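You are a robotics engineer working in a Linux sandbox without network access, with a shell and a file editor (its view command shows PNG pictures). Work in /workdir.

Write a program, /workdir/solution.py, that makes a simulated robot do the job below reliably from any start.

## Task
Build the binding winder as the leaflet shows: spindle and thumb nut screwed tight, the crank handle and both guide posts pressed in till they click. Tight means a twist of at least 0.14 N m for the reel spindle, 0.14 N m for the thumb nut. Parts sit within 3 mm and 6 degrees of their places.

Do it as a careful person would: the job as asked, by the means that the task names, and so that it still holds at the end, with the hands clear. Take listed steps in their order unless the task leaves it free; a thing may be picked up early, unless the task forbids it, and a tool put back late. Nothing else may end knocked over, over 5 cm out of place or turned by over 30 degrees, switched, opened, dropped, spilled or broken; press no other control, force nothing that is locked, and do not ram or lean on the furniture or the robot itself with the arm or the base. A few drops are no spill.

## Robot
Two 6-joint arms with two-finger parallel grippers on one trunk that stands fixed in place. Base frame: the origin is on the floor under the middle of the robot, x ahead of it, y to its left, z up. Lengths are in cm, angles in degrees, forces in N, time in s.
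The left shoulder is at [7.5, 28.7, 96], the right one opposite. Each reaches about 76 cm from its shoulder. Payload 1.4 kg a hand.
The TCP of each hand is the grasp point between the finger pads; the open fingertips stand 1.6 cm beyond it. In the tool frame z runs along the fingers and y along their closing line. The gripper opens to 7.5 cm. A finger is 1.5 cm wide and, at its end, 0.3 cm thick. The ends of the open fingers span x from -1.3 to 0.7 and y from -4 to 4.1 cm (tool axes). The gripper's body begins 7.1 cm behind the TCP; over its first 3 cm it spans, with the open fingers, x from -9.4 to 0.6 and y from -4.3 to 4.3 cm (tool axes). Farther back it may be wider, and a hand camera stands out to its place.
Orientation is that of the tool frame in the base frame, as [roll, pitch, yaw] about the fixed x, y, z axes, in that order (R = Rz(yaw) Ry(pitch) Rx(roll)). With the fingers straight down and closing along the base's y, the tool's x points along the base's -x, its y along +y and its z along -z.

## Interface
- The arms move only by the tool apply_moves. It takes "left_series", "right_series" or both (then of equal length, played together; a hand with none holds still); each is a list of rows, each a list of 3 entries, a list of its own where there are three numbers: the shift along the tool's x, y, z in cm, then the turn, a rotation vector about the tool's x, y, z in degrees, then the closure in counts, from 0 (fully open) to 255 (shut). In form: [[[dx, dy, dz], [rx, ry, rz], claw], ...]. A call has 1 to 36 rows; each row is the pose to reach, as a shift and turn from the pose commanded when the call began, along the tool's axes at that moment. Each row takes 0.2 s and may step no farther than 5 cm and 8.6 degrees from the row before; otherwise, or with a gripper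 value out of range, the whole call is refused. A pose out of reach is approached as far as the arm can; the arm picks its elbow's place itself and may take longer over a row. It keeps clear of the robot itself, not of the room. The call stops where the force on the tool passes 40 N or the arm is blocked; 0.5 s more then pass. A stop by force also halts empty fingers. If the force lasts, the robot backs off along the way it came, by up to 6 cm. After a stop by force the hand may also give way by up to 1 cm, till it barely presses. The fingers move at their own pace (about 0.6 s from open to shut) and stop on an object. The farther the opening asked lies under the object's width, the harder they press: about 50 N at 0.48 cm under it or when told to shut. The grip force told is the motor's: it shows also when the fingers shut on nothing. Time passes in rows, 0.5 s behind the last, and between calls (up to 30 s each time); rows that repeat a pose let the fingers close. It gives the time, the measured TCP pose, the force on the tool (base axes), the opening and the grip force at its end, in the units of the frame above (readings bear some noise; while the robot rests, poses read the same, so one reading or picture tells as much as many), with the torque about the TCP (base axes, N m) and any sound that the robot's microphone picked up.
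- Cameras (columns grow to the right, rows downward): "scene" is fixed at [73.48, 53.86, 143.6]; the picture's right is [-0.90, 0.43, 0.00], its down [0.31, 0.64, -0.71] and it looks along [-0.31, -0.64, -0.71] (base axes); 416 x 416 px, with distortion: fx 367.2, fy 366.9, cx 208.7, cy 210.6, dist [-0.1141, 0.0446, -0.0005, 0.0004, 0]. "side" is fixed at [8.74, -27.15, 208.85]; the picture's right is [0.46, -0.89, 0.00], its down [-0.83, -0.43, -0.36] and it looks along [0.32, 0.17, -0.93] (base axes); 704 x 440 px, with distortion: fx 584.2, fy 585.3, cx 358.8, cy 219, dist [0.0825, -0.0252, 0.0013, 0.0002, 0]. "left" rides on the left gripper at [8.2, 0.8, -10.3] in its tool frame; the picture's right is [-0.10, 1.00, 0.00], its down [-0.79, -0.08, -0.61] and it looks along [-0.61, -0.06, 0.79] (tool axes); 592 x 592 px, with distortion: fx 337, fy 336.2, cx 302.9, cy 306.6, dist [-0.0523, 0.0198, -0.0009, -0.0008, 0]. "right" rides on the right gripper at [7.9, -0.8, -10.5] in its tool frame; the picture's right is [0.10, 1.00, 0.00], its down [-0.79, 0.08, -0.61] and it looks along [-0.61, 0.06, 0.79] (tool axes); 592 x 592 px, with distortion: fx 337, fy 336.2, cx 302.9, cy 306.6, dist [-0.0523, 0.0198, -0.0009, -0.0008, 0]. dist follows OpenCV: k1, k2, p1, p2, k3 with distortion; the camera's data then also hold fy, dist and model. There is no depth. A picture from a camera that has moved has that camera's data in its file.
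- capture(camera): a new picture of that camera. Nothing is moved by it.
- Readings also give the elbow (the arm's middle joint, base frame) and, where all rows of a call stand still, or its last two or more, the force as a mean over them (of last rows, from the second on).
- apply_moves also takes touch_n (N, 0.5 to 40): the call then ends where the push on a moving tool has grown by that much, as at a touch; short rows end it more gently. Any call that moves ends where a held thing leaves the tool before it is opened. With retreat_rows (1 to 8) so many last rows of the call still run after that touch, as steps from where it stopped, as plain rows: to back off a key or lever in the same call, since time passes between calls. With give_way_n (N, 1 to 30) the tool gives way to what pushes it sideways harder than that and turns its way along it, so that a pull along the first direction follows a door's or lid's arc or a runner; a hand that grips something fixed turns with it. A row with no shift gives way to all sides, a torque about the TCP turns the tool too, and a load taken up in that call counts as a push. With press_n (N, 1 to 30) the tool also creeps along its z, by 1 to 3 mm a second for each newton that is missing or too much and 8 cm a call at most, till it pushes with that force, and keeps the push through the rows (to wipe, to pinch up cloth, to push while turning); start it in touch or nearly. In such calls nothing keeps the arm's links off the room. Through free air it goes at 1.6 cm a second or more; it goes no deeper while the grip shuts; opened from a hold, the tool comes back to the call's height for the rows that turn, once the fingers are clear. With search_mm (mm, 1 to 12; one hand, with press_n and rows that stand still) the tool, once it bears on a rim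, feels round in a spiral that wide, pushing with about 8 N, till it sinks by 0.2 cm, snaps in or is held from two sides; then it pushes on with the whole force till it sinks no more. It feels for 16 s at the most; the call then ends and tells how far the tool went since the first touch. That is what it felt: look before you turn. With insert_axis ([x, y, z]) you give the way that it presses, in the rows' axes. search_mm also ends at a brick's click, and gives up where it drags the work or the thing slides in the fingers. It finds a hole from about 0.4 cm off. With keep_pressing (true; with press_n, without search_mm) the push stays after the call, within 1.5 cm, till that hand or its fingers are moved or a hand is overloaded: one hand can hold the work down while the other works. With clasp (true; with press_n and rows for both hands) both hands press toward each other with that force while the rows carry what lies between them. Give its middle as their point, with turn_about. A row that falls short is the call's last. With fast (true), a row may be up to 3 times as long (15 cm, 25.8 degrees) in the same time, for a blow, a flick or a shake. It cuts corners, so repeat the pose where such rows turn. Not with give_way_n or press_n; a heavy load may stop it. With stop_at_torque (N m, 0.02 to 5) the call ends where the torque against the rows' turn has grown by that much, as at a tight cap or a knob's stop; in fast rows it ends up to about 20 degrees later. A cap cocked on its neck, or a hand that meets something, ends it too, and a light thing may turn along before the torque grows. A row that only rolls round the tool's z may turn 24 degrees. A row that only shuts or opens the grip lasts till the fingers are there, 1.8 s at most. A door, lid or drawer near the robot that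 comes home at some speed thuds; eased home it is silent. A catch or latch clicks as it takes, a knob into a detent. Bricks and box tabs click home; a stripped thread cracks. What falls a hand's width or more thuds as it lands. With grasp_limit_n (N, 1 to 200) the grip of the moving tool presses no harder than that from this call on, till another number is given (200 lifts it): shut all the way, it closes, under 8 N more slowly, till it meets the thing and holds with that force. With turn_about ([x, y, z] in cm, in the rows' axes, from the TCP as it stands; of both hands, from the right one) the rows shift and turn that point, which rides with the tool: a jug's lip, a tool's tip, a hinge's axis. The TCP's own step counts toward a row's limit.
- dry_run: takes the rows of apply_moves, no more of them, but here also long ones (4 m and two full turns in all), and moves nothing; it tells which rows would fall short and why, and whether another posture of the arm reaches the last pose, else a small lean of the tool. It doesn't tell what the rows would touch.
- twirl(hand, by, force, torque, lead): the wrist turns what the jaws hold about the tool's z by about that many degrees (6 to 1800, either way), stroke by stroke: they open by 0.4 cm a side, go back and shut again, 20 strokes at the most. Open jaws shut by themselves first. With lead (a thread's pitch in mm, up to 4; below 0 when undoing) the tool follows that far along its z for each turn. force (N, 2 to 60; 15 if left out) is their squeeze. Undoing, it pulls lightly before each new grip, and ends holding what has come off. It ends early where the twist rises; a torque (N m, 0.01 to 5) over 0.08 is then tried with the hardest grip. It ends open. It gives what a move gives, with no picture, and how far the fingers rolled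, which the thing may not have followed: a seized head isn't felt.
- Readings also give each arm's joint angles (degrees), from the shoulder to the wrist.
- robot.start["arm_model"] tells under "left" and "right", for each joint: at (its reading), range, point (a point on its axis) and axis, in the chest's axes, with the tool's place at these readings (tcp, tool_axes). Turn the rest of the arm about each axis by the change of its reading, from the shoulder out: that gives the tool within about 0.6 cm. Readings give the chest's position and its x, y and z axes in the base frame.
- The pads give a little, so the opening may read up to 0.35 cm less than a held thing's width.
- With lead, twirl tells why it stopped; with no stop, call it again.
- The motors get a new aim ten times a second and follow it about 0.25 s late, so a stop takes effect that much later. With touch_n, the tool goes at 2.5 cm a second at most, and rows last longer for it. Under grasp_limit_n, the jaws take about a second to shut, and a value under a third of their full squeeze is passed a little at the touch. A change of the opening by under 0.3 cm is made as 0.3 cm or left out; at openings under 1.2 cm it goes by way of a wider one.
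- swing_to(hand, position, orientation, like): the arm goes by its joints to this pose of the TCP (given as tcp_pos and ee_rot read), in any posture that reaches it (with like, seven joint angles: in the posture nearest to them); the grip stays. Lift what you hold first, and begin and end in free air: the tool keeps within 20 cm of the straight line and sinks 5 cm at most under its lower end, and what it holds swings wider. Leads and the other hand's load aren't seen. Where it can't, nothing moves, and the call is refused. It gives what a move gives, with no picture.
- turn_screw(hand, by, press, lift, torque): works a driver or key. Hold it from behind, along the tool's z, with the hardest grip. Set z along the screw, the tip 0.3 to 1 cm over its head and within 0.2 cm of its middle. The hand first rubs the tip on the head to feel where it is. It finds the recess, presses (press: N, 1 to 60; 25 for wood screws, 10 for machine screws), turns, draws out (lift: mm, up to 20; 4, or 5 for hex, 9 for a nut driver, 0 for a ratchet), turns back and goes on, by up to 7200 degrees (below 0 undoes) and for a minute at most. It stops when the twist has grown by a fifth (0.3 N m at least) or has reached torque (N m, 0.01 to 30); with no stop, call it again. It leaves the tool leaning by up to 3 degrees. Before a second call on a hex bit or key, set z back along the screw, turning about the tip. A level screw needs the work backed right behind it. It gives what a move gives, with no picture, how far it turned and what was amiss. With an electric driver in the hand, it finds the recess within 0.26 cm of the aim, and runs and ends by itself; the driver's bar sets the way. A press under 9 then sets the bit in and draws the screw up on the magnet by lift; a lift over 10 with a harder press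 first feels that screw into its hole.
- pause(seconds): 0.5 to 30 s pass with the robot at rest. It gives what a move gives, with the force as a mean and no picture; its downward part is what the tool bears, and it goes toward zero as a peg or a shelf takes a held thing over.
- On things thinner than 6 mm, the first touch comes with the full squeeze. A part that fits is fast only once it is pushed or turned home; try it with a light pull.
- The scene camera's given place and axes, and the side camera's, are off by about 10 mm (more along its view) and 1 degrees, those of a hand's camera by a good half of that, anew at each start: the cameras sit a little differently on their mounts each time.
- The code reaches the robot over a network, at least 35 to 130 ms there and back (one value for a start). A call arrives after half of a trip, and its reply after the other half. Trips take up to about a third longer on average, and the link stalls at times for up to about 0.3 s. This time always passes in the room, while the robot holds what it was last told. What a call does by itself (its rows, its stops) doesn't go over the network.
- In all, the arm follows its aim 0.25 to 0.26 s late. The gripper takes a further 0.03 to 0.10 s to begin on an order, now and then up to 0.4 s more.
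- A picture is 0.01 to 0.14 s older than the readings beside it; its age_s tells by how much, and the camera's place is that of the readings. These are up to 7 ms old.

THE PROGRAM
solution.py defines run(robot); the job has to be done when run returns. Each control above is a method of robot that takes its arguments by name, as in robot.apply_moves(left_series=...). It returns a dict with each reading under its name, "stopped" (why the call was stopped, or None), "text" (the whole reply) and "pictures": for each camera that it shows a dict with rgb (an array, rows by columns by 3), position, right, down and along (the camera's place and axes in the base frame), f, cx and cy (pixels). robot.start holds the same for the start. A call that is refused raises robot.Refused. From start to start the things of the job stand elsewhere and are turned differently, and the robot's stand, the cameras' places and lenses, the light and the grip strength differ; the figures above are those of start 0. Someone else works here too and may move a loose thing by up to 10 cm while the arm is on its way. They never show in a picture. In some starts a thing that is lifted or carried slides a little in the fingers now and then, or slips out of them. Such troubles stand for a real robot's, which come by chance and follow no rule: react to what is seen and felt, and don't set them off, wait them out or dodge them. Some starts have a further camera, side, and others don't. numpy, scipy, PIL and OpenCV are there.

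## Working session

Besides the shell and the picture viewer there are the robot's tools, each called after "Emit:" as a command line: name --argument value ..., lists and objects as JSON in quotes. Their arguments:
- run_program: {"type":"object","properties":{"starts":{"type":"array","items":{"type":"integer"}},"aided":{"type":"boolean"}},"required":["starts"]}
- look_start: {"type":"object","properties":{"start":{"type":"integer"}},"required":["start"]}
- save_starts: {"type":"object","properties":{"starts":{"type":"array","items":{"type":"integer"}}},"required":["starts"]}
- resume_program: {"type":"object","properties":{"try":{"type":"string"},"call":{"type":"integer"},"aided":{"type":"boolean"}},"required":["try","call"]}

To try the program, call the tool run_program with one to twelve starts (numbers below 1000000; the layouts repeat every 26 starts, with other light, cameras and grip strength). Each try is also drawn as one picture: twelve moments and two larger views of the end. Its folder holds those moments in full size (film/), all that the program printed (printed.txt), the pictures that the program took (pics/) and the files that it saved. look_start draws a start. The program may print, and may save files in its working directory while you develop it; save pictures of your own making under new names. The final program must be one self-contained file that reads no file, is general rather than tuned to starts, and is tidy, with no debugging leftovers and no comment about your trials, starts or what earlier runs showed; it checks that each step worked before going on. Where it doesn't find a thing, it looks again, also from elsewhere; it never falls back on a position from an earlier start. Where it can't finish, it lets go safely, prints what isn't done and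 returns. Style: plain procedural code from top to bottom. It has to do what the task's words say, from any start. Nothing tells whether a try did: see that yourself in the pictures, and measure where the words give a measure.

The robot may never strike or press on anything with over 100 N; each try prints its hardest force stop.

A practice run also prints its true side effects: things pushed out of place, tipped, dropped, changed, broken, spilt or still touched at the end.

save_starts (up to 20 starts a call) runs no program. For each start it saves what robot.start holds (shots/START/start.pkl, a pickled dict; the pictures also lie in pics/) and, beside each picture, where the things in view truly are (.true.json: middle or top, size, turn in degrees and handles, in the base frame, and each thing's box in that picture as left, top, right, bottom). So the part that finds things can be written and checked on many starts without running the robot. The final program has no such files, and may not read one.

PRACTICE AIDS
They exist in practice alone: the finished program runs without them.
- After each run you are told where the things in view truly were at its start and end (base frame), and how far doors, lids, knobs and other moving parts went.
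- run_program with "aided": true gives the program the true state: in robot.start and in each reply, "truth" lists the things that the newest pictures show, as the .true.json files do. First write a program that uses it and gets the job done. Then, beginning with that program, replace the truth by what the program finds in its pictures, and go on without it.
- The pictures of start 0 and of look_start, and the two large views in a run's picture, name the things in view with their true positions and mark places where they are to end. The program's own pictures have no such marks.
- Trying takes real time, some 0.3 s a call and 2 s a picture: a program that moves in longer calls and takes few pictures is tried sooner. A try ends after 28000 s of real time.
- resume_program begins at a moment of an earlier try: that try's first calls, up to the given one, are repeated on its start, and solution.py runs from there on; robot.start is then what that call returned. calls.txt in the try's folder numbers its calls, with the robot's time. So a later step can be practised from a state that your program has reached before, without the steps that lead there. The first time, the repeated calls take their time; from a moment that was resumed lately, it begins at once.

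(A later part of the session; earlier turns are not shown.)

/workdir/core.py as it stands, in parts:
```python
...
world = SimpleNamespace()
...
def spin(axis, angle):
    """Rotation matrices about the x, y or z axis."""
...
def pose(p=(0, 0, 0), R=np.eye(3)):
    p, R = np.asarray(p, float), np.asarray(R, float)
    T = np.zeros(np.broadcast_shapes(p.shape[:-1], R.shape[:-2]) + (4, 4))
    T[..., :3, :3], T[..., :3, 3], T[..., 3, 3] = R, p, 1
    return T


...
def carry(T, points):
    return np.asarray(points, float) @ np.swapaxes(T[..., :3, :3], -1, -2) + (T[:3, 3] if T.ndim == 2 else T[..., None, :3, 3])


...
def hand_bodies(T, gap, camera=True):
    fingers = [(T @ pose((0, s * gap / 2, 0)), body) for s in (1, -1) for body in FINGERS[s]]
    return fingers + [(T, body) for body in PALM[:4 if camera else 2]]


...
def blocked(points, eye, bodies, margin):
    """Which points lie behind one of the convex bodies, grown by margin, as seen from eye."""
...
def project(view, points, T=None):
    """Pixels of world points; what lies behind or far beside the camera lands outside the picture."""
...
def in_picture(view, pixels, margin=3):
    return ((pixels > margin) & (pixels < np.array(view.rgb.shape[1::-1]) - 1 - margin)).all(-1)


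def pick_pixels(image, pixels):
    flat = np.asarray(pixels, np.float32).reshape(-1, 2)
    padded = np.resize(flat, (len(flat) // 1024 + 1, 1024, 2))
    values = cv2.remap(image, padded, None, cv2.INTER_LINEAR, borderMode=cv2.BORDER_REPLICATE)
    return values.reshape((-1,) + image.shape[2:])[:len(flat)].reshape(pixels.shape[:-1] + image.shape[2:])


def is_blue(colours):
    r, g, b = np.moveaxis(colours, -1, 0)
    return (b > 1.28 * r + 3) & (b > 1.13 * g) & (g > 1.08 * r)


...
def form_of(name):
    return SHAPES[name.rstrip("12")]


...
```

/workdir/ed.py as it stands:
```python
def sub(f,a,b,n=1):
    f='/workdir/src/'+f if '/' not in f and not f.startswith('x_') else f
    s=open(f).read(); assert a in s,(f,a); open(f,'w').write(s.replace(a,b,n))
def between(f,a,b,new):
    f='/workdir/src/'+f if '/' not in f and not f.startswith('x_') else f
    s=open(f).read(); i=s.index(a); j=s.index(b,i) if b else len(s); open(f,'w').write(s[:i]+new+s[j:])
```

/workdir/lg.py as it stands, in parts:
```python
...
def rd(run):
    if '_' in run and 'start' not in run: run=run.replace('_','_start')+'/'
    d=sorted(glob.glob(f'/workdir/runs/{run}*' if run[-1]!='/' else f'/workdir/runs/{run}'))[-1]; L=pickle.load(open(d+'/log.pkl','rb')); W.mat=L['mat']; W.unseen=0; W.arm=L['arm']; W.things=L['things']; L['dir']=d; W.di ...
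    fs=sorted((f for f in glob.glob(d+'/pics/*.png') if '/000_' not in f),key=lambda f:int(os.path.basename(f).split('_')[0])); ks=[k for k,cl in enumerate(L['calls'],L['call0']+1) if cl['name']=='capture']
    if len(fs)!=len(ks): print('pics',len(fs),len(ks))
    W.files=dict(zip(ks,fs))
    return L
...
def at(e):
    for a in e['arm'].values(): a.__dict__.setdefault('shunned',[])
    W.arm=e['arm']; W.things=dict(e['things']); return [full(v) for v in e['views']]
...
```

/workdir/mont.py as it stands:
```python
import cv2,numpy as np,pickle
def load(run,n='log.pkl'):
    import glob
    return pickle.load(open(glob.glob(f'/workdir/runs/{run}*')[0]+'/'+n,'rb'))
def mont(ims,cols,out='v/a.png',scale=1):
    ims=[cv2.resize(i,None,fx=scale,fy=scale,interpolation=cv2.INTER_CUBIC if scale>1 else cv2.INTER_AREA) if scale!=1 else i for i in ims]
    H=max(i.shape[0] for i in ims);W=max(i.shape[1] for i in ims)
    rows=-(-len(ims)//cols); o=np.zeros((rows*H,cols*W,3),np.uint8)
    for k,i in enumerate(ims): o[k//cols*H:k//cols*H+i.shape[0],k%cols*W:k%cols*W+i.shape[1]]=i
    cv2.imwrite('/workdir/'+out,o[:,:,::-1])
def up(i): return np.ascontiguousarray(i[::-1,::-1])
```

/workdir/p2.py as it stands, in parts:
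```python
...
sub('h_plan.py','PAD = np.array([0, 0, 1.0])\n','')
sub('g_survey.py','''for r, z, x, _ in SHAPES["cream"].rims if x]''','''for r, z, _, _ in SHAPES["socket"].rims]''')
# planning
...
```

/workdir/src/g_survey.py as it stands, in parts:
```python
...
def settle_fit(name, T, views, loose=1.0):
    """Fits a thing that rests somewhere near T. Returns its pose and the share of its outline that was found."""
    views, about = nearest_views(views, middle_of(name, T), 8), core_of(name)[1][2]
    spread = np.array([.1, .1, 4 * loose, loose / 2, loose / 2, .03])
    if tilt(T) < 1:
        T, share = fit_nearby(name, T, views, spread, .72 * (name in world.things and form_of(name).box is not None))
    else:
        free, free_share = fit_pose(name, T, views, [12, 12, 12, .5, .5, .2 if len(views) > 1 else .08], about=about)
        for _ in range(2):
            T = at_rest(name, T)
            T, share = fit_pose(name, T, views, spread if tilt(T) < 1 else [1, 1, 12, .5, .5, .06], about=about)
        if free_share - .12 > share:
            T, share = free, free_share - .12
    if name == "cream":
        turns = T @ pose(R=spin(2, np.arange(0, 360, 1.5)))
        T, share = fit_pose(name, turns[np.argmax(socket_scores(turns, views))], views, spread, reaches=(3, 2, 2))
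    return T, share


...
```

View /workdir/v/a.png

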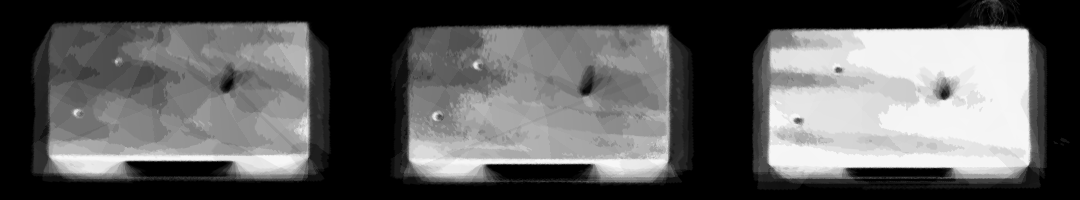

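```bash
cd /workdir && python3 - <<'E'
from ed import sub
sub('g_survey.py','.72 * (name in world.things and form_of(name).box is not None))','.72 * (form_of(name).box is not None))')
E
./mk.sh x_dbg.py; cat x_survey.py; cat mk.sh; cat > t50.py <<'E'
import lg,numpy as np,core as c,cv2,time
for run in ('046_113','044_87','044_86','044_80'):
    L=lg.rd(run)
    e=[e for e in L['log'] if e['text'].startswith('survey')][0]
    vs=lg.at(e)
    T=[x['things']['base'] for x in L['log'] if 'base' in x['things']]
    T=T[0] if T else c.pose([68.03,7.02,74.4],c.spin(2,-90))
    box=c.form_of('base').box
    x,y=np.meshgrid(np.arange(-box[0]/2+.5,box[0]/2-.5,.5),np.arange(-box[1]/2+.5,box[1]/2-.5,.5))
    P=c.carry(T,np.c_[x.ravel(),y.ravel(),0*x.ravel()+box[2]])
    print(run)
    for v in vs[::2]:
        sample = v.smooth[::4, ::4].reshape(-1, 3); blue = c.is_blue(sample); m=np.median(sample[blue], axis=0)
        px=c.project(v,P); ok=c.in_picture(v,px)&~c.blocked(P,v.T[:3,3],c.hand_bodies(*v.hands[v.hand],False),.3)
        if ok.sum()<20: continue
        raw=c.pick_pixels(v.smooth,px[ok]); col=raw*[60,85,130]/m+1
        print('  ',v.hand[0],v.call,m,np.median(raw,0),'g/r',np.percentile(col[:,1]/col[:,0],[10,50,90]),'b/r',np.percentile(col[:,2]/col[:,0],[10,50,90]))
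E
python3 t50.py
```

```text
import pickle, time
def dump(name='log.pkl', **kw):
    for v in kw.get('views', []):
        v.smooth = None
    pickle.dump(dict(arm=world.arm, mat=world.mat, **kw), open(name, 'wb'))


def run(robot):
    wake(robot)
    world.things, world.unseen = {}, 12.2
    start = [make_view(p) for p in robot.start["pictures"].values()]
    world.mat = find_mat(start)
    views = []
    for hand in HANDS:
        park(hand)
    for hand in HANDS:
        views += survey(hand)
        park(hand)
    print(world.mat, ''.join('01'[int(v.located)] for v in views), world.reply['clock'])
    dump(views=views)
#!/bin/bash
# usage: mk.sh [extra files]  -> solution.py ; core.py is the same without extras
cd /workdir; cat src/*.py > core.py; cat src/*.py "$@" > solution.py; python3 -c "import ast;ast.parse(open('solution.py').read())"
046_113
   l 8 [ 69.77 105.81 160.89] [128.6  107.88  78.71] g/r [0.76 0.79 0.81] b/r [0.54 0.57 0.62]
   l 12 [ 73.18 111.73 168.42] [137.44 117.38  88.84] g/r [0.77 0.8  0.82] b/r [0.56 0.6  0.65]
   l 16 [ 66.38  99.93 149.86] [120.63 105.73  82.43] g/r [0.8  0.82 0.86] b/r [0.62 0.66 0.74]
   l 20 [ 73.81 110.79 163.09] [161.11 143.33 108.82] g/r [0.8  0.83 0.87] b/r [0.61 0.66 0.78]
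   l 24 [ 86.05 130.21 191.06] [153.53 132.62  97.13] g/r [0.78 0.81 0.83] b/r [0.58 0.62 0.65]
   r 29 [ 73.58 100.76 148.18] [183.43 162.15 145.93] g/r [0.87 0.91 0.93] b/r [0.73 0.84 0.91]
   r 33 [ 70.3   93.02 134.92] [164.12 138.69 108.37] g/r [0.85 0.89 0.95] b/r [0.66 0.75 0.92]
   r 37 [ 71.96  95.73 140.94] [198.62 180.1  170.72] g/r [0.91 0.97 0.99] b/r [0.79 0.94 1.  ]
   r 41 [ 82.6  116.36 172.1 ] [200.01 179.77 165.36] g/r [0.83 0.9  0.93] b/r [0.67 0.87 0.93]
   r 45 [ 76.36 104.93 153.72] [182.82 151.21 114.77] g/r [0.81 0.84 0.88] b/r [0.6  0.65 0.81]
044_87
   l 8 [110.74 137.7  171.93] [202.87 148.54  95.23] g/r [0.81 0.84 0.87] b/r [0.61 0.65 0.74]
   l 12 [ 98.18 123.43 155.05] [192.38 141.92  88.54] g/r [0.8  0.83 0.86] b/r [0.58 0.63 0.69]
   l 16 [ 94.85 117.57 149.64] [182.29 138.35  92.19] g/r [0.83 0.86 0.91] b/r [0.65 0.7  0.8 ]
   l 20 [ 91.43 113.73 145.87] [197.38 149.62  98.91] g/r [0.83 0.86 0.89] b/r [0.62 0.68 0.78]
   l 24 [ 97.77 122.18 153.7 ] [176.68 129.47  80.55] g/r [0.81 0.83 0.85] b/r [0.59 0.63 0.67]
   r 29 [111.69 138.71 179.17] [254.24 210.8  161.14] g/r [0.89 0.95 1.03] b/r [0.77 0.86 0.94]
   r 33 [ 98.98 119.23 153.14] [211.25 160.19 107.36] g/r [0.86 0.88 0.91] b/r [0.64 0.7  0.78]
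   r 37 [ 98.63 119.06 152.66] [242.51 202.1  162.48] g/r [0.92 0.98 1.  ] b/r [0.81 0.94 0.97]
   r 41 [ 97.52 124.13 161.25] [218.3  176.89 139.24] g/r [0.84 0.9  0.93] b/r [0.68 0.83 0.88]
   r 45 [102.95 128.64 166.46] [235.53 180.72 116.74] g/r [0.82 0.86 0.9 ] b/r [0.6  0.66 0.8 ]
044_86
   l 8 [ 78.7  106.37 148.47] [146.77 116.93  84.64] g/r [0.82 0.84 0.85] b/r [0.63 0.67 0.69]
   l 12 [ 78.47 105.99 147.1 ] [150.08 113.58  75.7 ] g/r [0.78 0.8  0.83] b/r [0.56 0.58 0.63]
   l 16 [ 77.17 103.31 144.12] [137.49 108.84  79.34] g/r [0.82 0.84 0.86] b/r [0.63 0.67 0.71]
   l 20 [ 67.16  88.99 121.94] [147.77 115.26  80.69] g/r [0.81 0.84 0.86] b/r [0.62 0.65 0.71]
   l 24 [ 83.34 113.71 159.54] [148.63 113.61  76.9 ] g/r [0.77 0.8  0.83] b/r [0.55 0.6  0.63]
   r 29 [ 63.42  86.06 122.51] [138.95 111.99  87.12] g/r [0.82 0.84 0.86] b/r [0.66 0.7  0.74]
   r 33 [ 58.5   79.42 113.27] [140.41 109.36  78.17] g/r [0.79 0.82 0.84] b/r [0.58 0.61 0.66]
   r 37 [ 54.63  74.69 106.84] [141.2  120.47 101.55] g/r [0.84 0.88 0.9 ] b/r [0.68 0.79 0.82]
   r 41 [ 64.22  88.04 127.47] [130.75 106.27  83.59] g/r [0.82 0.84 0.86] b/r [0.64 0.7  0.74]
   r 45 [ 57.51  78.22 111.67] [137.54 107.13  75.94] g/r [0.79 0.82 0.84] b/r [0.58 0.62 0.66]
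044_80
   l 8 [ 87.58 121.89 167.08] [164.97 134.85  93.44] g/r [0.8  0.83 0.85] b/r [0.6  0.64 0.67]
   l 12 [ 84.14 116.52 160.15] [170.59 137.81  95.44] g/r [0.79 0.83 0.86] b/r [0.58 0.62 0.68]
   l 16 [ 77.6  107.73 149.11] [151.19 126.25  93.46] g/r [0.83 0.85 0.87] b/r [0.66 0.7  0.72]
   l 20 [ 80.39 110.47 151.61] [168.9  140.06 100.61] g/r [0.83 0.86 0.87] b/r [0.65 0.69 0.71]
   l 24 [ 87.8  122.01 167.32] [165.74 134.9   93.35] g/r [0.8  0.83 0.85] b/r [0.59 0.63 0.69]
   r 29 [ 80.25 104.95 142.96] [177.68 142.75 105.54] g/r [0.85 0.87 0.88] b/r [0.69 0.71 0.74]
   r 33 [ 74.04  96.98 133.41] [168.1  132.14  90.68] g/r [0.81 0.85 0.87] b/r [0.59 0.65 0.7 ]
   r 37 [ 65.91  85.32 116.09] [156.33 126.21  95.14] g/r [0.86 0.88 0.91] b/r [0.7  0.74 0.79]
   r 41 [ 77.53 101.28 138.61] [163.71 129.16  94.45] g/r [0.84 0.86 0.88] b/r [0.67 0.7  0.73]
   r 45 [ 66.34  87.42 120.53] [153.35 120.31  86.1 ] g/r [0.82 0.85 0.86] b/r [0.65 0.67 0.68]
```

Emit:
run_program --starts '[113,116,117,118,119,120,121,122,123,124,125,126]' --aided true

```text
start 113: the program ran to its end; ended at 1038 s after 371 calls; force stops 0; side effects: none; picture: runs/047_start113/film.png
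truly, at the start (base frame, cm): spacer ring middle [49.2, 17.5, 74.7], turned -104.0 degrees; teal reel flange middle [72.8, 35.2, 75.1], turned -74.0 degrees; pink binding roll middle [49.2, 33.0, 77.2], turned 117.0 degrees; cream reel flange middle [67.1, -22.1, 75.5], turned -156.0 degrees; reel spindle middle [49.2, 10.4, 75.5], turned 166.0 degrees; thumb nut middle [47.1, -12.7, 75.0], turned -160.0 degrees; crank handle middle [47.0, -20.7, 75.2], turned 21.0 degrees; guide post middle [53.2, -12.3, 80.3], turned -90.0 degrees; guide post middle [53.2, -16.5, 80.3], turned -90.0 degrees; blue class mat middle [63.2, 7.0, 74.1], turned -90.0 degrees; post block middle [53.2, -16.5, 75.2], turned -90.0 degrees; winder base middle [66.7, 7.0, 76.3], turned -90.0 degrees
truly, at the end (base frame, cm): spacer ring middle [67.3, 2.4, 79.5], turned -112.0 degrees; teal reel flange middle [72.8, 35.2, 75.1], turned -74.0 degrees; pink binding roll middle [49.2, 33.0, 77.2], turned 117.0 degrees; cream reel flange middle [67.1, -22.1, 75.5], turned -156.0 degrees; reel spindle middle [67.2, 2.4, 83.1], turned -131.0 degrees; thumb nut middle [47.1, -12.7, 75.0], turned -160.0 degrees; crank handle middle [47.1, -20.7, 75.2], turned 21.0 degrees; guide post middle [53.2, -12.3, 80.3], turned -90.0 degrees; guide post middle [53.2, -16.5, 80.3], turned -90.0 degrees
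88 spindle the spindle is no longer where it was  
287 teal no hand gets at the teal  
299 teal no hand gets at the teal  
311 teal no hand gets at the teal  
323 teal no hand gets at the teal  
335 teal no hand gets at the teal  
Not done: teal, roll, cream, nut, crank, post1, post2 (no hand gets at the teal)

start 116: the program ran to its end; ended at 1570 s after 559 calls; force stops 0; side effects: none; picture: runs/047_start116/film.png
truly, at the start (base frame, cm): spacer ring middle [37.7, 26.3, 74.7], turned -137.0 degrees; teal reel flange middle [53.4, 28.9, 75.1], turned 120.0 degrees; pink binding roll middle [29.6, 0.9, 77.2], turned -78.0 degrees; cream reel flange middle [48.1, -37.2, 75.5], turned -116.0 degrees; reel spindle middle [59.4, -4.4, 75.5], turned -5.0 degrees; thumb nut middle [27.0, -19.8, 75.0], turned -50.0 degrees; crank handle middle [36.0, -42.7, 74.8], turned -45.0 degrees; guide post middle [33.2, -22.3, 80.3], turned -90.0 degrees; guide post middle [33.2, -26.5, 80.3], turned -90.0 degrees; post block middle [33.2, -26.5, 75.2], turned -90.0 degrees; blue class mat middle [43.2, -3.0, 74.1], turned -90.0 degrees; winder base middle [46.7, -3.0, 76.3], turned -90.0 degrees
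truly, at the end (base frame, cm): spacer ring middle [46.7, -7.5, 79.5], turned -142.0 degrees; teal reel flange middle [46.7, -7.4, 80.7], turned 75.0 degrees; pink binding roll middle [46.7, -7.4, 83.2], turned -112.0 degrees; cream reel flange middle [46.6, -7.5, 86.5], turned -90.0 degrees; reel spindle middle [46.7, -7.5, 83.1], turned -109.0 degrees; thumb nut middle [46.7, -7.5, 88.6], turned -6.0 degrees; crank handle middle [46.6, -12.0, 88.5], turned -124.0 degrees; guide post middle [49.2, 3.0, 81.4], turned -60.0 degrees; guide post middle [44.2, 7.0, 81.4], turned -51.0 degrees; post block middle [33.4, -26.5, 75.2], turned -90.0 degrees
The winder is built.

start 117: the program ran to its end; ended at 1631 s after 590 calls; force stops 0; side effects: none; picture: runs/047_start117/film.png
truly, at the start (base frame, cm): spacer ring middle [27.9, 28.0, 74.7], turned -148.0 degrees; teal reel flange middle [54.2, 34.5, 75.1], turned -90.0 degrees; pink binding roll middle [33.3, 13.9, 77.2], turned 72.0 degrees; cream reel flange middle [45.5, -12.8, 75.5], turned 12.0 degrees; reel spindle middle [58.3, -17.1, 75.4], turned 42.0 degrees; thumb nut middle [35.1, -25.6, 75.0], turned 45.0 degrees; crank handle middle [30.9, -19.6, 75.1], turned -20.0 degrees; guide post middle [33.2, -7.3, 80.3], turned -90.0 degrees; guide post middle [33.2, -11.5, 80.3], turned -90.0 degrees; post block middle [33.2, -11.5, 75.2], turned -90.0 degrees; blue class mat middle [43.2, 12.0, 74.1], turned -90.0 degrees; winder base middle [46.7, 12.0, 76.3], turned -90.0 degrees
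truly, at the end (base frame, cm): spacer ring middle [46.7, 7.6, 79.5], turned -85.0 degrees; teal reel flange middle [46.7, 7.5, 80.7], turned -129.0 degrees; pink binding roll middle [46.7, 7.6, 83.2], turned 67.0 degrees; cream reel flange middle [46.6, 7.5, 86.5], turned -88.0 degrees; reel spindle middle [46.7, 7.5, 83.1], turned -171.0 degrees; thumb nut middle [46.7, 7.5, 88.6], turned 77.0 degrees; crank handle middle [46.8, 3.0, 88.5], turned -80.0 degrees; guide post middle [44.2, 22.0, 81.4], turned -50.0 degrees; guide post middle [49.2, 18.0, 81.4], turned -50.0 degrees; post block middle [33.2, -11.4, 75.2], turned -90.0 degrees
The winder is built.

start 118: the program ran to its end; ended at 1517 s after 549 calls; force stops 0; side effects: none; picture: runs/047_start118/film.png
truly, at the start (base frame, cm): spacer ring middle [33.1, 10.2, 74.7], turned -15.0 degrees; teal reel flange middle [53.8, 16.0, 75.1], turned -156.0 degrees; pink binding roll middle [31.9, 18.1, 77.2], turned 148.0 degrees; cream reel flange middle [51.0, -42.1, 75.5], turned -26.0 degrees; reel spindle middle [37.8, -14.1, 75.5], turned -71.0 degrees; thumb nut middle [62.3, -15.8, 75.0], turned 76.0 degrees; crank handle middle [34.3, -23.4, 75.2], turned 26.0 degrees; guide post middle [38.2, -27.3, 80.3], turned -90.0 degrees; guide post middle [38.2, -31.5, 80.3], turned -90.0 degrees; post block middle [38.2, -31.5, 75.2], turned -90.0 degrees; blue class mat middle [48.2, -8.0, 74.1], turned -90.0 degrees; winder base middle [51.7, -8.0, 76.3], turned -90.0 degrees
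truly, at the end (base frame, cm): spacer ring middle [51.7, -12.5, 79.5], turned -56.0 degrees; teal reel flange middle [51.7, -12.4, 80.7], turned -178.0 degrees; pink binding roll middle [51.7, -12.4, 83.2], turned 106.0 degrees; cream reel flange middle [51.8, -12.5, 86.5], turned -92.0 degrees; reel spindle middle [51.7, -12.5, 83.1], turned -169.0 degrees; thumb nut middle [51.7, -12.5, 88.6], turned 35.0 degrees; crank handle middle [51.6, -17.0, 88.5], turned -130.0 degrees; guide post middle [54.2, -2.0, 81.4], turned -70.0 degrees; guide post middle [49.2, 2.0, 81.4], turned -51.0 degrees; post block middle [38.4, -31.5, 75.2], turned -91.0 degrees
The winder is built.

start 119: the program ran to its end; ended at 1733 s after 601 calls; force stops 0; side effects: none; picture: runs/047_start119/film.png
truly, at the start (base frame, cm): spacer ring middle [38.2, 22.3, 74.7], turned -141.0 degrees; teal reel flange middle [62.2, 37.8, 75.1], turned -175.0 degrees; pink binding roll middle [63.7, 20.0, 77.2], turned 94.0 degrees; cream reel flange middle [51.6, -26.1, 75.5], turned -8.0 degrees; reel spindle middle [29.9, -13.9, 75.1], turned -176.0 degrees; thumb nut middle [40.8, 3.0, 75.0], turned 131.0 degrees; crank handle middle [62.3, -11.1, 75.1], turned -25.0 degrees; guide post middle [38.2, -12.3, 80.3], turned -90.0 degrees; guide post middle [38.2, -16.5, 80.3], turned -90.0 degrees; post block middle [38.2, -16.5, 75.2], turned -90.0 degrees; blue class mat middle [48.2, 7.0, 74.1], turned -90.0 degrees; winder base middle [51.7, 7.0, 76.3], turned -90.0 degrees
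truly, at the end (base frame, cm): spacer ring middle [51.6, 2.5, 79.5], turned -162.0 degrees; teal reel flange middle [51.7, 2.5, 80.7], turned 142.0 degrees; pink binding roll middle [51.7, 2.5, 83.2], turned 70.0 degrees; cream reel flange middle [51.7, 2.5, 86.5], turned -90.0 degrees; reel spindle middle [51.7, 2.4, 83.1], turned -161.0 degrees; thumb nut middle [51.7, 2.4, 88.6], turned 127.0 degrees; crank handle middle [51.7, -2.0, 88.5], turned -146.0 degrees; guide post middle [54.2, 12.9, 81.4], turned -60.0 degrees; guide post middle [49.2, 16.9, 81.4], turned -59.0 degrees; post block middle [38.2, -16.4, 75.2], turned -90.0 degrees
The winder is built.

start 120: the program ran to its end; ended at 1738 s after 641 calls; force stops 0; side effects: none; picture: runs/047_start120/film.png
truly, at the start (base frame, cm): spacer ring middle [48.5, 32.1, 74.7], turned -48.0 degrees; teal reel flange middle [65.1, 33.0, 75.1], turned -107.0 degrees; pink binding roll middle [37.6, 1.8, 77.2], turned -169.0 degrees; cream reel flange middle [59.1, -31.9, 75.5], turned 96.0 degrees; reel spindle middle [66.9, -18.2, 75.5], turned 19.0 degrees; thumb nut middle [36.4, -12.2, 75.0], turned 104.0 degrees; crank handle middle [37.0, -7.5, 75.1], turned 166.0 degrees; guide post middle [43.2, -17.3, 80.3], turned -90.0 degrees; guide post middle [43.2, -21.5, 80.3], turned -90.0 degrees; post block middle [43.2, -21.5, 75.2], turned -90.0 degrees; blue class mat middle [53.2, 2.0, 74.1], turned -90.0 degrees; winder base middle [56.7, 2.0, 76.3], turned -90.0 degrees
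truly, at the end (base frame, cm): spacer ring middle [56.6, -2.6, 79.5], turned -50.0 degrees; teal reel flange middle [56.6, -2.5, 80.7], turned -149.0 degrees; pink binding roll middle [56.6, -2.6, 83.2], turned 176.0 degrees; cream reel flange middle [56.6, -2.7, 86.5], turned -91.0 degrees; reel spindle middle [56.6, -2.6, 83.1], turned 106.0 degrees; thumb nut middle [56.6, -2.6, 88.6], turned 131.0 degrees; crank handle middle [56.5, -7.2, 88.5], turned -167.0 degrees; guide post middle [59.2, 7.9, 81.4], turned -60.0 degrees; guide post middle [54.2, 11.9, 81.4], turned -59.0 degrees; post block middle [43.2, -21.5, 75.2], turned -90.0 degrees
The winder is built.

start 121: the program ran to its end; ended at 1534 s after 571 calls; force stops 0; side effects: none; picture: runs/047_start121/film.png
truly, at the start (base frame, cm): spacer ring middle [26.9, 11.7, 74.7], turned 108.0 degrees; teal reel flange middle [29.6, 31.4, 75.1], turned -154.0 degrees; pink binding roll middle [27.7, 3.5, 77.2], turned -92.0 degrees; cream reel flange middle [46.2, -23.5, 75.5], turned -90.0 degrees; reel spindle middle [30.5, -27.1, 75.5], turned 64.0 degrees; thumb nut middle [56.6, -23.7, 75.0], turned -25.0 degrees; crank handle middle [33.6, -8.7, 75.8], turned 71.0 degrees; guide post middle [33.2, -12.3, 80.3], turned -90.0 degrees; guide post middle [33.2, -16.5, 80.3], turned -90.0 degrees; post block middle [33.2, -16.5, 75.2], turned -90.0 degrees; blue class mat middle [43.2, 7.0, 74.1], turned -90.0 degrees; winder base middle [46.7, 7.0, 76.3], turned -90.0 degrees
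truly, at the end (base frame, cm): spacer ring middle [46.6, 2.5, 79.5], turned 76.0 degrees; teal reel flange middle [46.5, 2.5, 80.7], turned -129.0 degrees; pink binding roll middle [46.5, 2.6, 83.2], turned -64.0 degrees; cream reel flange middle [46.6, 2.5, 86.5], turned -90.0 degrees; reel spindle middle [46.6, 2.5, 83.1], turned 154.0 degrees; thumb nut middle [46.6, 2.5, 88.6], turned 15.0 degrees; crank handle middle [46.6, -2.0, 88.5], turned -147.0 degrees; guide post middle [44.2, 17.0, 81.4], turned -51.0 degrees; guide post middle [49.2, 13.0, 81.4], turned -40.0 degrees; post block middle [33.2, -16.5, 75.2], turned -90.0 degrees
The winder is built.

start 122: the program ran to its end; ended at 1760 s after 637 calls; force stops 0; side effects: none; picture: runs/047_start122/film.png
truly, at the start (base frame, cm): spacer ring middle [46.3, 10.7, 74.7], turned -41.0 degrees; teal reel flange middle [68.3, 34.8, 75.1], turned 107.0 degrees; pink binding roll middle [52.2, 33.9, 77.2], turned 104.0 degrees; cream reel flange middle [64.1, -24.2, 75.5], turned -16.0 degrees; reel spindle middle [45.2, 3.9, 75.5], turned -132.0 degrees; thumb nut middle [46.7, -1.8, 75.0], turned 161.0 degrees; crank handle middle [42.5, -11.8, 75.1], turned -42.0 degrees; guide post middle [48.2, -12.3, 80.3], turned -90.0 degrees; guide post middle [48.2, -16.5, 80.3], turned -90.0 degrees; post block middle [48.2, -16.5, 75.2], turned -90.0 degrees
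truly, at the end (base frame, cm): spacer ring middle [61.4, 2.2, 79.5], turned -59.0 degrees; teal reel flange middle [61.5, 2.3, 80.7], turned 49.0 degrees; pink binding roll middle [61.5, 2.2, 83.2], turned 62.0 degrees; cream reel flange middle [61.5, 2.2, 86.5], turned -92.0 degrees; reel spindle middle [61.5, 2.2, 83.1], turned 161.0 degrees; thumb nut middle [61.5, 2.2, 88.6], turned 154.0 degrees; crank handle middle [61.4, -2.3, 88.5], turned -145.0 degrees; guide post middle [64.3, 12.6, 81.4], turned -62.0 degrees; guide post middle [59.4, 16.8, 81.4], turned -50.0 degrees
The winder is built.

start 123: the program ran to its end; ended at 1651 s after 568 calls; force stops 0; side effects: none; picture: runs/047_start123/film.png
truly, at the start (base frame, cm): spacer ring middle [29.2, -12.3, 74.7], turned 66.0 degrees; teal reel flange middle [54.9, 28.5, 75.1], turned -150.0 degrees; pink binding roll middle [49.4, 15.4, 77.2], turned 12.0 degrees; cream reel flange middle [49.8, -32.9, 75.5], turned -18.0 degrees; reel spindle middle [33.9, -2.9, 75.5], turned 128.0 degrees; thumb nut middle [31.5, 8.4, 75.0], turned -54.0 degrees; crank handle middle [27.8, -38.5, 75.1], turned -66.0 degrees; guide post middle [33.2, -22.3, 80.3], turned -90.0 degrees; guide post middle [33.2, -26.5, 80.3], turned -90.0 degrees; post block middle [33.2, -26.5, 75.2], turned -90.0 degrees; blue class mat middle [43.2, -3.0, 74.1], turned -90.0 degrees; winder base middle [46.7, -3.0, 76.3], turned -90.0 degrees
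truly, at the end (base frame, cm): spacer ring middle [46.7, -7.5, 79.5], turned 92.0 degrees; teal reel flange middle [46.6, -7.4, 80.7], turned 165.0 degrees; pink binding roll middle [46.7, -7.4, 83.2], turned -16.0 degrees; cream reel flange middle [46.7, -7.4, 86.5], turned -92.0 degrees; reel spindle middle [46.6, -7.5, 83.1], turned -120.0 degrees; thumb nut middle [46.6, -7.5, 88.6], turned -81.0 degrees; crank handle middle [46.5, -11.9, 88.5], turned 159.0 degrees; guide post middle [49.2, 3.0, 81.4], turned -60.0 degrees; guide post middle [44.2, 7.0, 81.4], turned -61.0 degrees; post block middle [33.3, -26.5, 75.2], turned -90.0 degrees
62 spindle the spindle slipped out of the fingers  
The winder is built.

start 124: the program ran to its end; ended at 3779 s after 1567 calls; force stops 0; side effects: none; picture: runs/047_start124/film.png
truly, at the start (base frame, cm): spacer ring middle [45.5, 20.7, 74.7], turned -93.0 degrees; teal reel flange middle [56.1, 21.5, 75.1], turned -90.0 degrees; pink binding roll middle [35.8, 2.8, 77.2], turned -19.0 degrees; cream reel flange middle [50.5, -37.8, 75.5], turned -161.0 degrees; reel spindle middle [62.0, -31.6, 75.5], turned 112.0 degrees; thumb nut middle [44.1, -22.5, 75.0], turned 123.0 degrees; crank handle middle [32.8, -7.1, 75.1], turned 58.0 degrees; guide post middle [38.2, -22.3, 80.3], turned -90.0 degrees; guide post middle [38.2, -26.5, 80.3], turned -90.0 degrees; post block middle [38.2, -26.5, 75.2], turned -90.0 degrees; blue class mat middle [48.2, -3.0, 74.1], turned -90.0 degrees; winder base middle [51.7, -3.0, 76.3], turned -90.0 degrees
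truly, at the end (base frame, cm): spacer ring middle [51.6, -7.5, 79.5], turned -104.0 degrees; teal reel flange middle [51.6, -7.5, 80.7], turned -120.0 degrees; pink binding roll middle [51.6, -7.4, 83.2], turned -39.0 degrees; cream reel flange middle [51.6, -7.4, 86.5], turned -91.0 degrees; reel spindle middle [51.6, -7.4, 83.1], turned 113.0 degrees; thumb nut middle [51.6, -7.5, 88.5], turned 103.0 degrees; crank handle middle [32.8, -7.1, 75.2], turned 58.0 degrees; guide post middle [38.2, -22.3, 80.3], turned -90.0 degrees; guide post middle [38.2, -26.5, 80.3], turned -90.0 degrees; post block middle [38.2, -26.5, 75.2], turned -90.0 degrees
414 nut the nut is no longer where it was  
429 nut the nut is no longer where it was  
697 nut the nut does not get tight  
922 nut the nut does not get tight  
1146 nut the nut does not get tight  
1354 nut the nut does not get tight  
Not done: nut, crank, post1, post2 (the nut does not get tight)

start 125: the program ran to its end; ended at 1609 s after 605 calls; force stops 0; side effects: none; picture: runs/047_start125/film.png
truly, at the start (base frame, cm): spacer ring middle [39.3, 26.3, 74.7], turned 16.0 degrees; teal reel flange middle [63.0, 27.8, 75.1], turned 178.0 degrees; pink binding roll middle [32.9, -2.9, 77.2], turned -64.0 degrees; cream reel flange middle [48.0, -37.9, 75.5], turned -4.0 degrees; reel spindle middle [35.5, -16.1, 75.5], turned 45.0 degrees; thumb nut middle [55.0, -19.8, 75.0], turned 51.0 degrees; crank handle middle [31.5, -35.1, 75.1], turned 106.0 degrees; guide post middle [38.2, -22.3, 80.3], turned -90.0 degrees; guide post middle [38.2, -26.5, 80.3], turned -90.0 degrees; post block middle [38.2, -26.5, 75.2], turned -90.0 degrees; blue class mat middle [48.2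, -3.0, 74.1], turned -90.0 degrees; winder base middle [51.7, -3.0, 76.3], turned -90.0 degrees
truly, at the end (base frame, cm): spacer ring middle [51.4, -7.4, 79.5], turned 22.0 degrees; teal reel flange middle [51.5, -7.4, 80.7], turned 133.0 degrees; pink binding roll middle [51.5, -7.4, 83.2], turned -90.0 degrees; cream reel flange middle [51.4, -7.5, 86.5], turned -92.0 degrees; reel spindle middle [51.5, -7.5, 83.1], turned 90.0 degrees; thumb nut middle [51.5, -7.5, 88.6], turned 35.0 degrees; crank handle middle [51.3, -12.0, 88.5], turned -146.0 degrees; guide post middle [54.1, 3.0, 81.4], turned -62.0 degrees; guide post middle [49.2, 7.1, 81.4], turned -50.0 degrees; post block middle [38.3, -26.4, 75.2], turned -89.0 degrees
The winder is built.

start 126: the program ran to its end; ended at 1606 s after 605 calls; force stops 0; side effects: none; picture: runs/047_start126/film.png
truly, at the start (base frame, cm): spacer ring middle [36.2, -10.4, 74.7], turned 131.0 degrees; teal reel flange middle [64.2, 19.5, 75.1], turned -90.0 degrees; pink binding roll middle [41.1, 9.1, 77.2], turned 15.0 degrees; cream reel flange middle [56.2, -33.5, 75.5], turned -90.0 degrees; reel spindle middle [43.0, -16.2, 75.5], turned -116.0 degrees; thumb nut middle [69.4, -27.3, 75.0], turned -25.0 degrees; crank handle middle [51.9, -24.0, 75.1], turned -101.0 degrees; guide post middle [43.2, -22.3, 80.3], turned -90.0 degrees; guide post middle [43.2, -26.5, 80.3], turned -90.0 degrees; post block middle [43.2, -26.5, 75.2], turned -90.0 degrees; blue class mat middle [53.2, -3.0, 74.1], turned -90.0 degrees; winder base middle [56.7, -3.0, 76.3], turned -90.0 degrees
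truly, at the end (base frame, cm): spacer ring middle [56.8, -7.7, 79.5], turned 151.0 degrees; teal reel flange middle [56.8, -7.7, 80.7], turned -120.0 degrees; pink binding roll middle [56.8, -7.7, 83.2], turned -16.0 degrees; cream reel flange middle [56.8, -7.7, 86.5], turned -90.0 degrees; reel spindle middle [56.8, -7.8, 83.1], turned 112.0 degrees; thumb nut middle [56.8, -7.8, 88.6], turned -8.0 degrees; crank handle middle [56.8, -12.2, 88.5], turned -168.0 degrees; guide post middle [59.2, 2.7, 81.4], turned -60.0 degrees; guide post middle [54.2, 6.7, 81.4], turned -49.0 degrees; post block middle [43.2, -26.5, 75.2], turned -89.0 degrees
The winder is built.
```

```bash
cd /workdir; python3 lg.py 047_124 t 405 700 guess,base,stroke | cut -c1-140 | head -100
```

```text
411 inspect nut .47 [.06 .46 .29] T(51.5 -7.4 89.2 -48 19)
411 strokes nut right 37.50 2.95 130.00 -1380.53 T(51.5 -7.4 89.2 -48 19)
414 approach nut .31 True [-.03 . -. -.05 .04 .01] T(51.5 -7.4 89.2 -48 19)
414 TROUBLE nut the nut is no longer where it was T(51.5 -7.4 89.2 -48 19)
420 confirm base .72 [. .01 .58 .11 .01 .01] T(51.6 -3.0 76.3 -90 0)
422 confirm block .95 [.02 -.01 -.03 .02 .01 -.02] T(38.2 -26.5 75.2 -90 0)
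426 inspect nut .50 [.05 .42 .27] T(51.5 -7.4 89.2 -48 19)
426 strokes nut right 62.50 2.95 120.00 -1259.11 T(51.5 -7.4 89.2 -48 19)
429 approach nut .20 True [-.01 -.02 -. -.03 . .] T(51.5 -7.4 89.2 -48 19)
429 TROUBLE nut the nut is no longer where it was T(51.5 -7.4 89.2 -48 19)
435 confirm base .70 [-.01 .01 .06 .02 .01 .] T(51.6 -3.0 76.3 -90 0)
437 confirm block .97 [.02 -.01 -. .01 .01 -.01] T(38.2 -26.5 75.2 -90 0)
441 inspect nut .51 [.05 .4 .26] T(51.5 -7.4 89.2 -48 19)
441 strokes nut right 37.50 2.95 100.00 -1220.86 T(51.5 -7.4 89.2 -48 19)
444 approach nut .27 True [.01 -.01 . -.03 .02 .] T(51.5 -7.4 89.2 -48 19)
501 inspect nut .93 [.07 -.04 .23] T(51.6 -7.5 88.5 170 1)
501 strokes nut right 27.50 2.95 20.00 -18 T(51.6 -7.5 88.5 170 1)
504 approach nut .88 True [.01 -.02 . . -. .] T(51.6 -7.5 88.5 170 1)
514 firm nut -3 .09 .00 T(51.6 -7.5 88.5 167 1)
515 firm nut -6 .09 -.00 T(51.6 -7.5 88.5 164 1)
516 firm nut -9 .07 .00 T(51.6 -7.5 88.5 161 1)
517 firm nut -12 .05 .02 T(51.6 -7.5 88.5 158 1)
518 firm nut -15 .04 .04 T(51.6 -7.5 88.5 155 1)
519 firm nut -18 .07 -.03 T(51.6 -7.5 88.5 152 1)
521 strokes nut right 35.00 2.95 100.00 -109.00 T(51.6 -7.5 88.5 152 1)
523 approach nut .82 True [. -.01 . .01 .03 .] T(51.6 -7.5 88.5 152 1)
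536 inspect nut .94 [.03 -.03 .41] T(51.6 -7.5 88.5 42 1)
536 strokes nut right 27.50 2.95 20.00 -18 T(51.6 -7.5 88.5 42 1)
539 approach nut .86 True [-.01 .01 -. .01 -. -.] T(51.6 -7.5 88.5 42 1)
549 firm nut -3 .02 .06 T(51.6 -7.5 88.5 39 1)
550 firm nut -6 .05 .04 T(51.6 -7.5 88.5 36 1)
551 firm nut -9 .03 .05 T(51.6 -7.5 88.5 33 1)
552 firm nut -12 .04 .04 T(51.6 -7.5 88.5 30 1)
553 firm nut -15 .07 .00 T(51.6 -7.5 88.5 27 1)
554 firm nut -18 .06 -.01 T(51.6 -7.5 88.5 24 1)
556 strokes nut right 35.00 2.95 100.00 -109.00 T(51.6 -7.5 88.5 24 1)
558 approach nut .80 True [-.01 .04 -. .03 -.01 -.01] T(51.6 -7.5 88.5 24 1)
571 inspect nut .94 [.06 -.02 .18] T(51.6 -7.5 88.5 -86 1)
571 strokes nut right 27.50 2.95 20.00 -18 T(51.6 -7.5 88.5 -86 1)
574 approach nut .83 True [-.02 . -. -. .01 -.] T(51.6 -7.5 88.5 -86 1)
584 firm nut -3 .08 .01 T(51.6 -7.5 88.5 -89 1)
585 firm nut -6 .06 .02 T(51.6 -7.5 88.5 -92 1)
586 firm nut -9 .07 .01 T(51.6 -7.5 88.5 -95 1)
587 firm nut -12 .04 .01 T(51.6 -7.5 88.5 -98 1)
588 firm nut -15 .04 .06 T(51.6 -7.5 88.5 -101 1)
589 firm nut -18 .06 .00 T(51.6 -7.5 88.5 -104 1)
591 strokes nut right 37.50 2.95 100.00 -109.00 T(51.6 -7.5 88.5 -104 1)
593 approach nut .77 True [-.02 .02 -. -.01 -.01 -.] T(51.6 -7.5 88.5 -104 1)
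607 inspect nut .93 [.07 -.04 .18] T(51.6 -7.5 88.5 146 1)
607 strokes nut right 27.50 2.95 20.00 -18 T(51.6 -7.5 88.5 146 1)
610 approach nut .88 True [.01 -.02 . . -. .01] T(51.6 -7.5 88.5 146 1)
620 firm nut -3 .07 -.00 T(51.6 -7.5 88.5 143 1)
621 firm nut -6 .07 .02 T(51.6 -7.5 88.5 140 1)
622 firm nut -9 .07 -.00 T(51.6 -7.5 88.5 137 1)
623 firm nut -12 .06 .01 T(51.6 -7.5 88.5 134 1)
624 firm nut -15 .05 .02 T(51.6 -7.5 88.5 131 1)
625 firm nut -18 .04 -.01 T(51.6 -7.5 88.5 128 1)
627 strokes nut right 35.00 2.95 100.00 -109.00 T(51.6 -7.5 88.5 128 1)
629 approach nut .82 True [-. .01 -. .01 .03 .] T(51.6 -7.5 88.5 128 1)
642 inspect nut .90 [.05 -.03 .25] T(51.6 -7.5 88.5 19 1)
642 strokes nut right 27.50 2.95 20.00 -18 T(51.6 -7.5 88.5 19 1)
645 approach nut .89 True [-.01 . -. . .01 -.] T(51.6 -7.5 88.5 19 1)
655 firm nut -3 .09 -.02 T(51.6 -7.5 88.5 16 1)
656 firm nut -6 .06 .02 T(51.6 -7.5 88.5 13 1)
657 firm nut -9 .09 .03 T(51.6 -7.5 88.5 10 0)
658 firm nut -12 .07 .02 T(51.6 -7.5 88.5 6 1)
659 firm nut -15 .02 .05 T(51.6 -7.5 88.5 4 1)
660 firm nut -18 .04 .03 T(51.6 -7.5 88.5 1 0)
662 strokes nut right 35.00 2.95 100.00 -109.00 T(51.6 -7.5 88.5 1 0)
664 approach nut .79 True [-.01 .02 -. .01 .01 -.] T(51.6 -7.5 88.5 1 0)
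677 inspect nut .91 [.07 -.03 .19] T(51.6 -7.5 88.5 -109 1)
677 strokes nut right 27.50 2.95 20.00 -18 T(51.6 -7.5 88.5 -109 1)
680 approach nut .86 True [.01 -.01 . .01 -. -.] T(51.6 -7.5 88.5 -109 1)
690 firm nut -3 .08 -.01 T(51.6 -7.5 88.5 -112 1)
691 firm nut -6 .08 -.07 T(51.6 -7.5 88.6 -115 1)
692 firm nut -9 .01 .02 T(51.6 -7.5 88.5 -118 1)
693 firm nut -12 .03 .04 T(51.6 -7.5 88.5 -121 1)
694 firm nut -15 .08 -.05 T(51.6 -7.5 88.5 -124 1)
695 firm nut -18 .08 -.01 T(51.6 -7.5 88.6 -127 1)
697 TROUBLE nut the nut does not get tight T(51.6 -7.5 88.5 -127 3)
```

```bash
cd /workdir && python3 lg.py 047_124 t 380 411 guess,base | cut -c1-140; python3 lg.py 047_124 t 444 501 +stroke | cut -c1-100; python3 - <<'E'
import lg,collections
L=lg.rd('047_124')
for k,cl in enumerate(L['calls'],1):
    if cl['reply'].get('heard') and k<520: print(k,cl['reply']['heard'])
E
python3 lg.py 047_124 p 403,405,411,426,501 4 4 330
```

```text
380 STOP right ['row 1 (row 1: the arm would meet the other arm; short by .3 cm and 3.0 degrees)'] 2.86
381 home nut [.21 1.56 7.83] T(51.7 -7.4 90.0 -49 14)
384 sight nut .00 .79 [.02 .57 .02 -.03 -.01 .07] 2.86 T(51.9 -7.6 90.1 -50 24)
384 rim nut 1.25 .10 [.21 1.28 2.26] [-2.5 -2.9 2.7] T(51.9 -7.6 90.1 -50 24)
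385 STOP right ['row 19 (row 19: the arm would meet the other arm; short by .3 cm and 3.0 degrees)'] 2.86
388 sight nut .00 .80 [.01 .22 .01 -.03 .01 .04] 2.86 T(52.0 -7.6 90.1 -49 22)
388 rim nut 1.25 .20 [.26 1.37 1.53] [-1.1 -.3 .7] T(52.0 -7.6 90.1 -49 22)
389 STOP right ['row 19 (row 19: the arm would meet the other arm; short by .3 cm and 3.0 degrees)'] 2.86
392 sight nut .00 .85 [.02 .18 .02 -.02 . .04] 2.86 T(52.0 -7.6 90.1 -49 22)
392 rim nut 1.25 .30 [.27 1.33 1.22] [.2 .4 .3] T(52.0 -7.6 90.1 -49 22)
393 STOP right ['row 17 (row 17: the arm would meet the other arm; short by .3 cm and 2.0 degrees)'] 2.86
396 sight nut .00 .84 [.03 .14 .03 -.02 . .03] 2.86 T(52.0 -7.5 90.1 -48 22)
396 rim nut 1.25 None [.3 1.27 1.17] [-.9 -.4 .6] T(52.0 -7.5 90.1 -48 22)
398 sight nut .00 .86 [.03 -.13 .02 -.02 .01 .01] 2.86 T(51.6 -7.6 90.4 -49 20)
399 STOP right ['row 2 (row 2: the arm would meet the other arm; short by .3 cm and .0 degrees)'] 2.86
401 home nut [.08 1.57 .4] T(51.8 -7.5 90.3 -49 20)
402 rim nut 1.25 .10 [.03 1.22 .43] [-.7 .8 3.9] T(51.7 -7.6 90.0 -49 21)
403 STOP right ['row 19 (row 19: the arm would meet the other arm; short by .2 cm and 3.0 degrees)'] 2.86
404 rim nut 1.25 .20 [.33 .36 1.55] [-.5 -.6 -.1] T(51.5 -7.4 89.2 -49 19)
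411 inspect nut .47 [.06 .46 .29] T(51.5 -7.4 89.2 -48 19)
411 strokes nut right 37.50 2.95 130.00 -1380.53 T(51.5 -7.4 89.2 -48 19)
447 stroke nut -93.91 .06 T(51.6 -7.5 88.5 -141 2)
451 stroke nut -93.91 .09 T(51.6 -7.5 88.5 125 2)
455 stroke nut -93.91 .11 T(51.6 -7.5 88.5 31 2)
459 stroke nut -93.91 .09 T(51.6 -7.5 88.5 -63 1)
463 stroke nut -93.91 .11 T(51.6 -7.5 88.5 -157 0)
467 stroke nut -93.91 .08 T(51.6 -7.5 88.5 109 0)
471 stroke nut -93.91 .14 T(51.6 -7.5 88.5 15 0)
475 stroke nut -93.91 .11 T(51.6 -7.5 88.5 -79 0)
479 stroke nut -93.91 .09 T(51.6 -7.5 88.5 -174 0)
483 stroke nut -93.91 .11 T(51.6 -7.5 88.5 92 0)
487 stroke nut -93.91 .09 T(51.6 -7.4 88.5 -1 3)
491 stroke nut -93.91 .11 T(51.6 -7.5 88.5 -95 2)
495 stroke nut -93.91 .11 T(51.6 -7.5 88.5 170 1)
```

View /workdir/v/a.png

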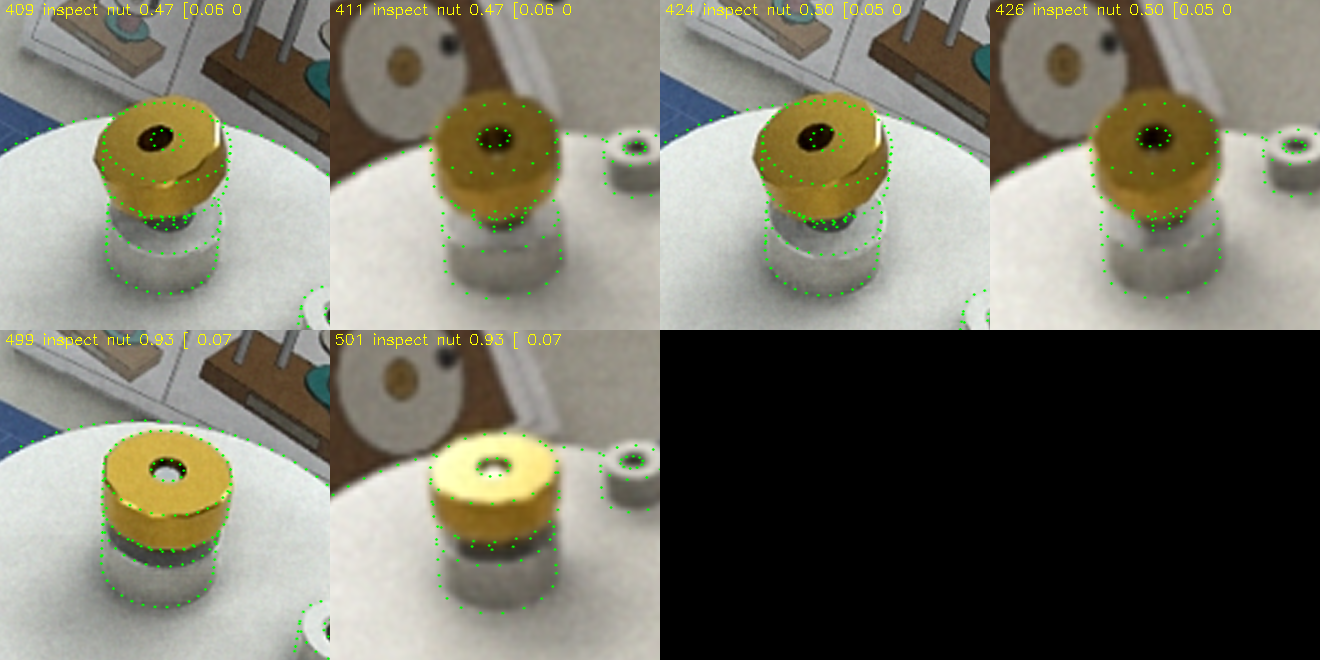

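```bash
cd /workdir && python3 lg.py 047_124 t 358 381 guess,base | cut -c1-170; python3 lg.py 047_124 p 370,372,374,376,377,378,379,384,398 4 4 330
```

```text
358 STOP right ['row 2 (row 2: the arm would meet the other arm; short by .2 cm and 3.0 degrees)'] 2.86
360 STOP right ['row 1 (row 1: the arm would meet the other arm; short by .6 cm and 3.0 degrees)'] 2.86
362 STOP right ['row 1 (row 1: the arm would meet the other arm; short by .6 cm and 3.0 degrees)'] 2.86
364 STOP right ['row 1 (row 1: the arm would meet the other arm; short by .7 cm and 3.0 degrees)'] 2.86
366 STOP right ['row 1 (row 1: the arm would meet the other arm; short by .6 cm and 2.0 degrees)'] 2.86
368 STOP right ['row 1 (row 1: the arm would meet the other arm; short by .6 cm and 2.0 degrees)'] 2.86
370 STOP right ['row 1 (row 1: the arm would meet the other arm; short by .4 cm and 3.0 degrees)'] 2.86
372 STOP right ['row 1 (row 1: the arm would meet the other arm; short by .4 cm and 3.0 degrees)'] 2.86
374 STOP right ['row 1 (row 1: the arm would meet the other arm; short by .4 cm and 3.0 degrees)'] 2.86
376 STOP right ['row 1 (row 1: the arm would meet the other arm; short by .5 cm and 3.0 degrees)'] 2.86
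378 STOP right ['row 1 (row 1: the arm would meet the other arm; short by .4 cm and 3.0 degrees)'] 2.86
380 STOP right ['row 1 (row 1: the arm would meet the other arm; short by .3 cm and 3.0 degrees)'] 2.86
381 home nut [.21 1.56 7.83] T(51.7 -7.4 90.0 -49 14)
```

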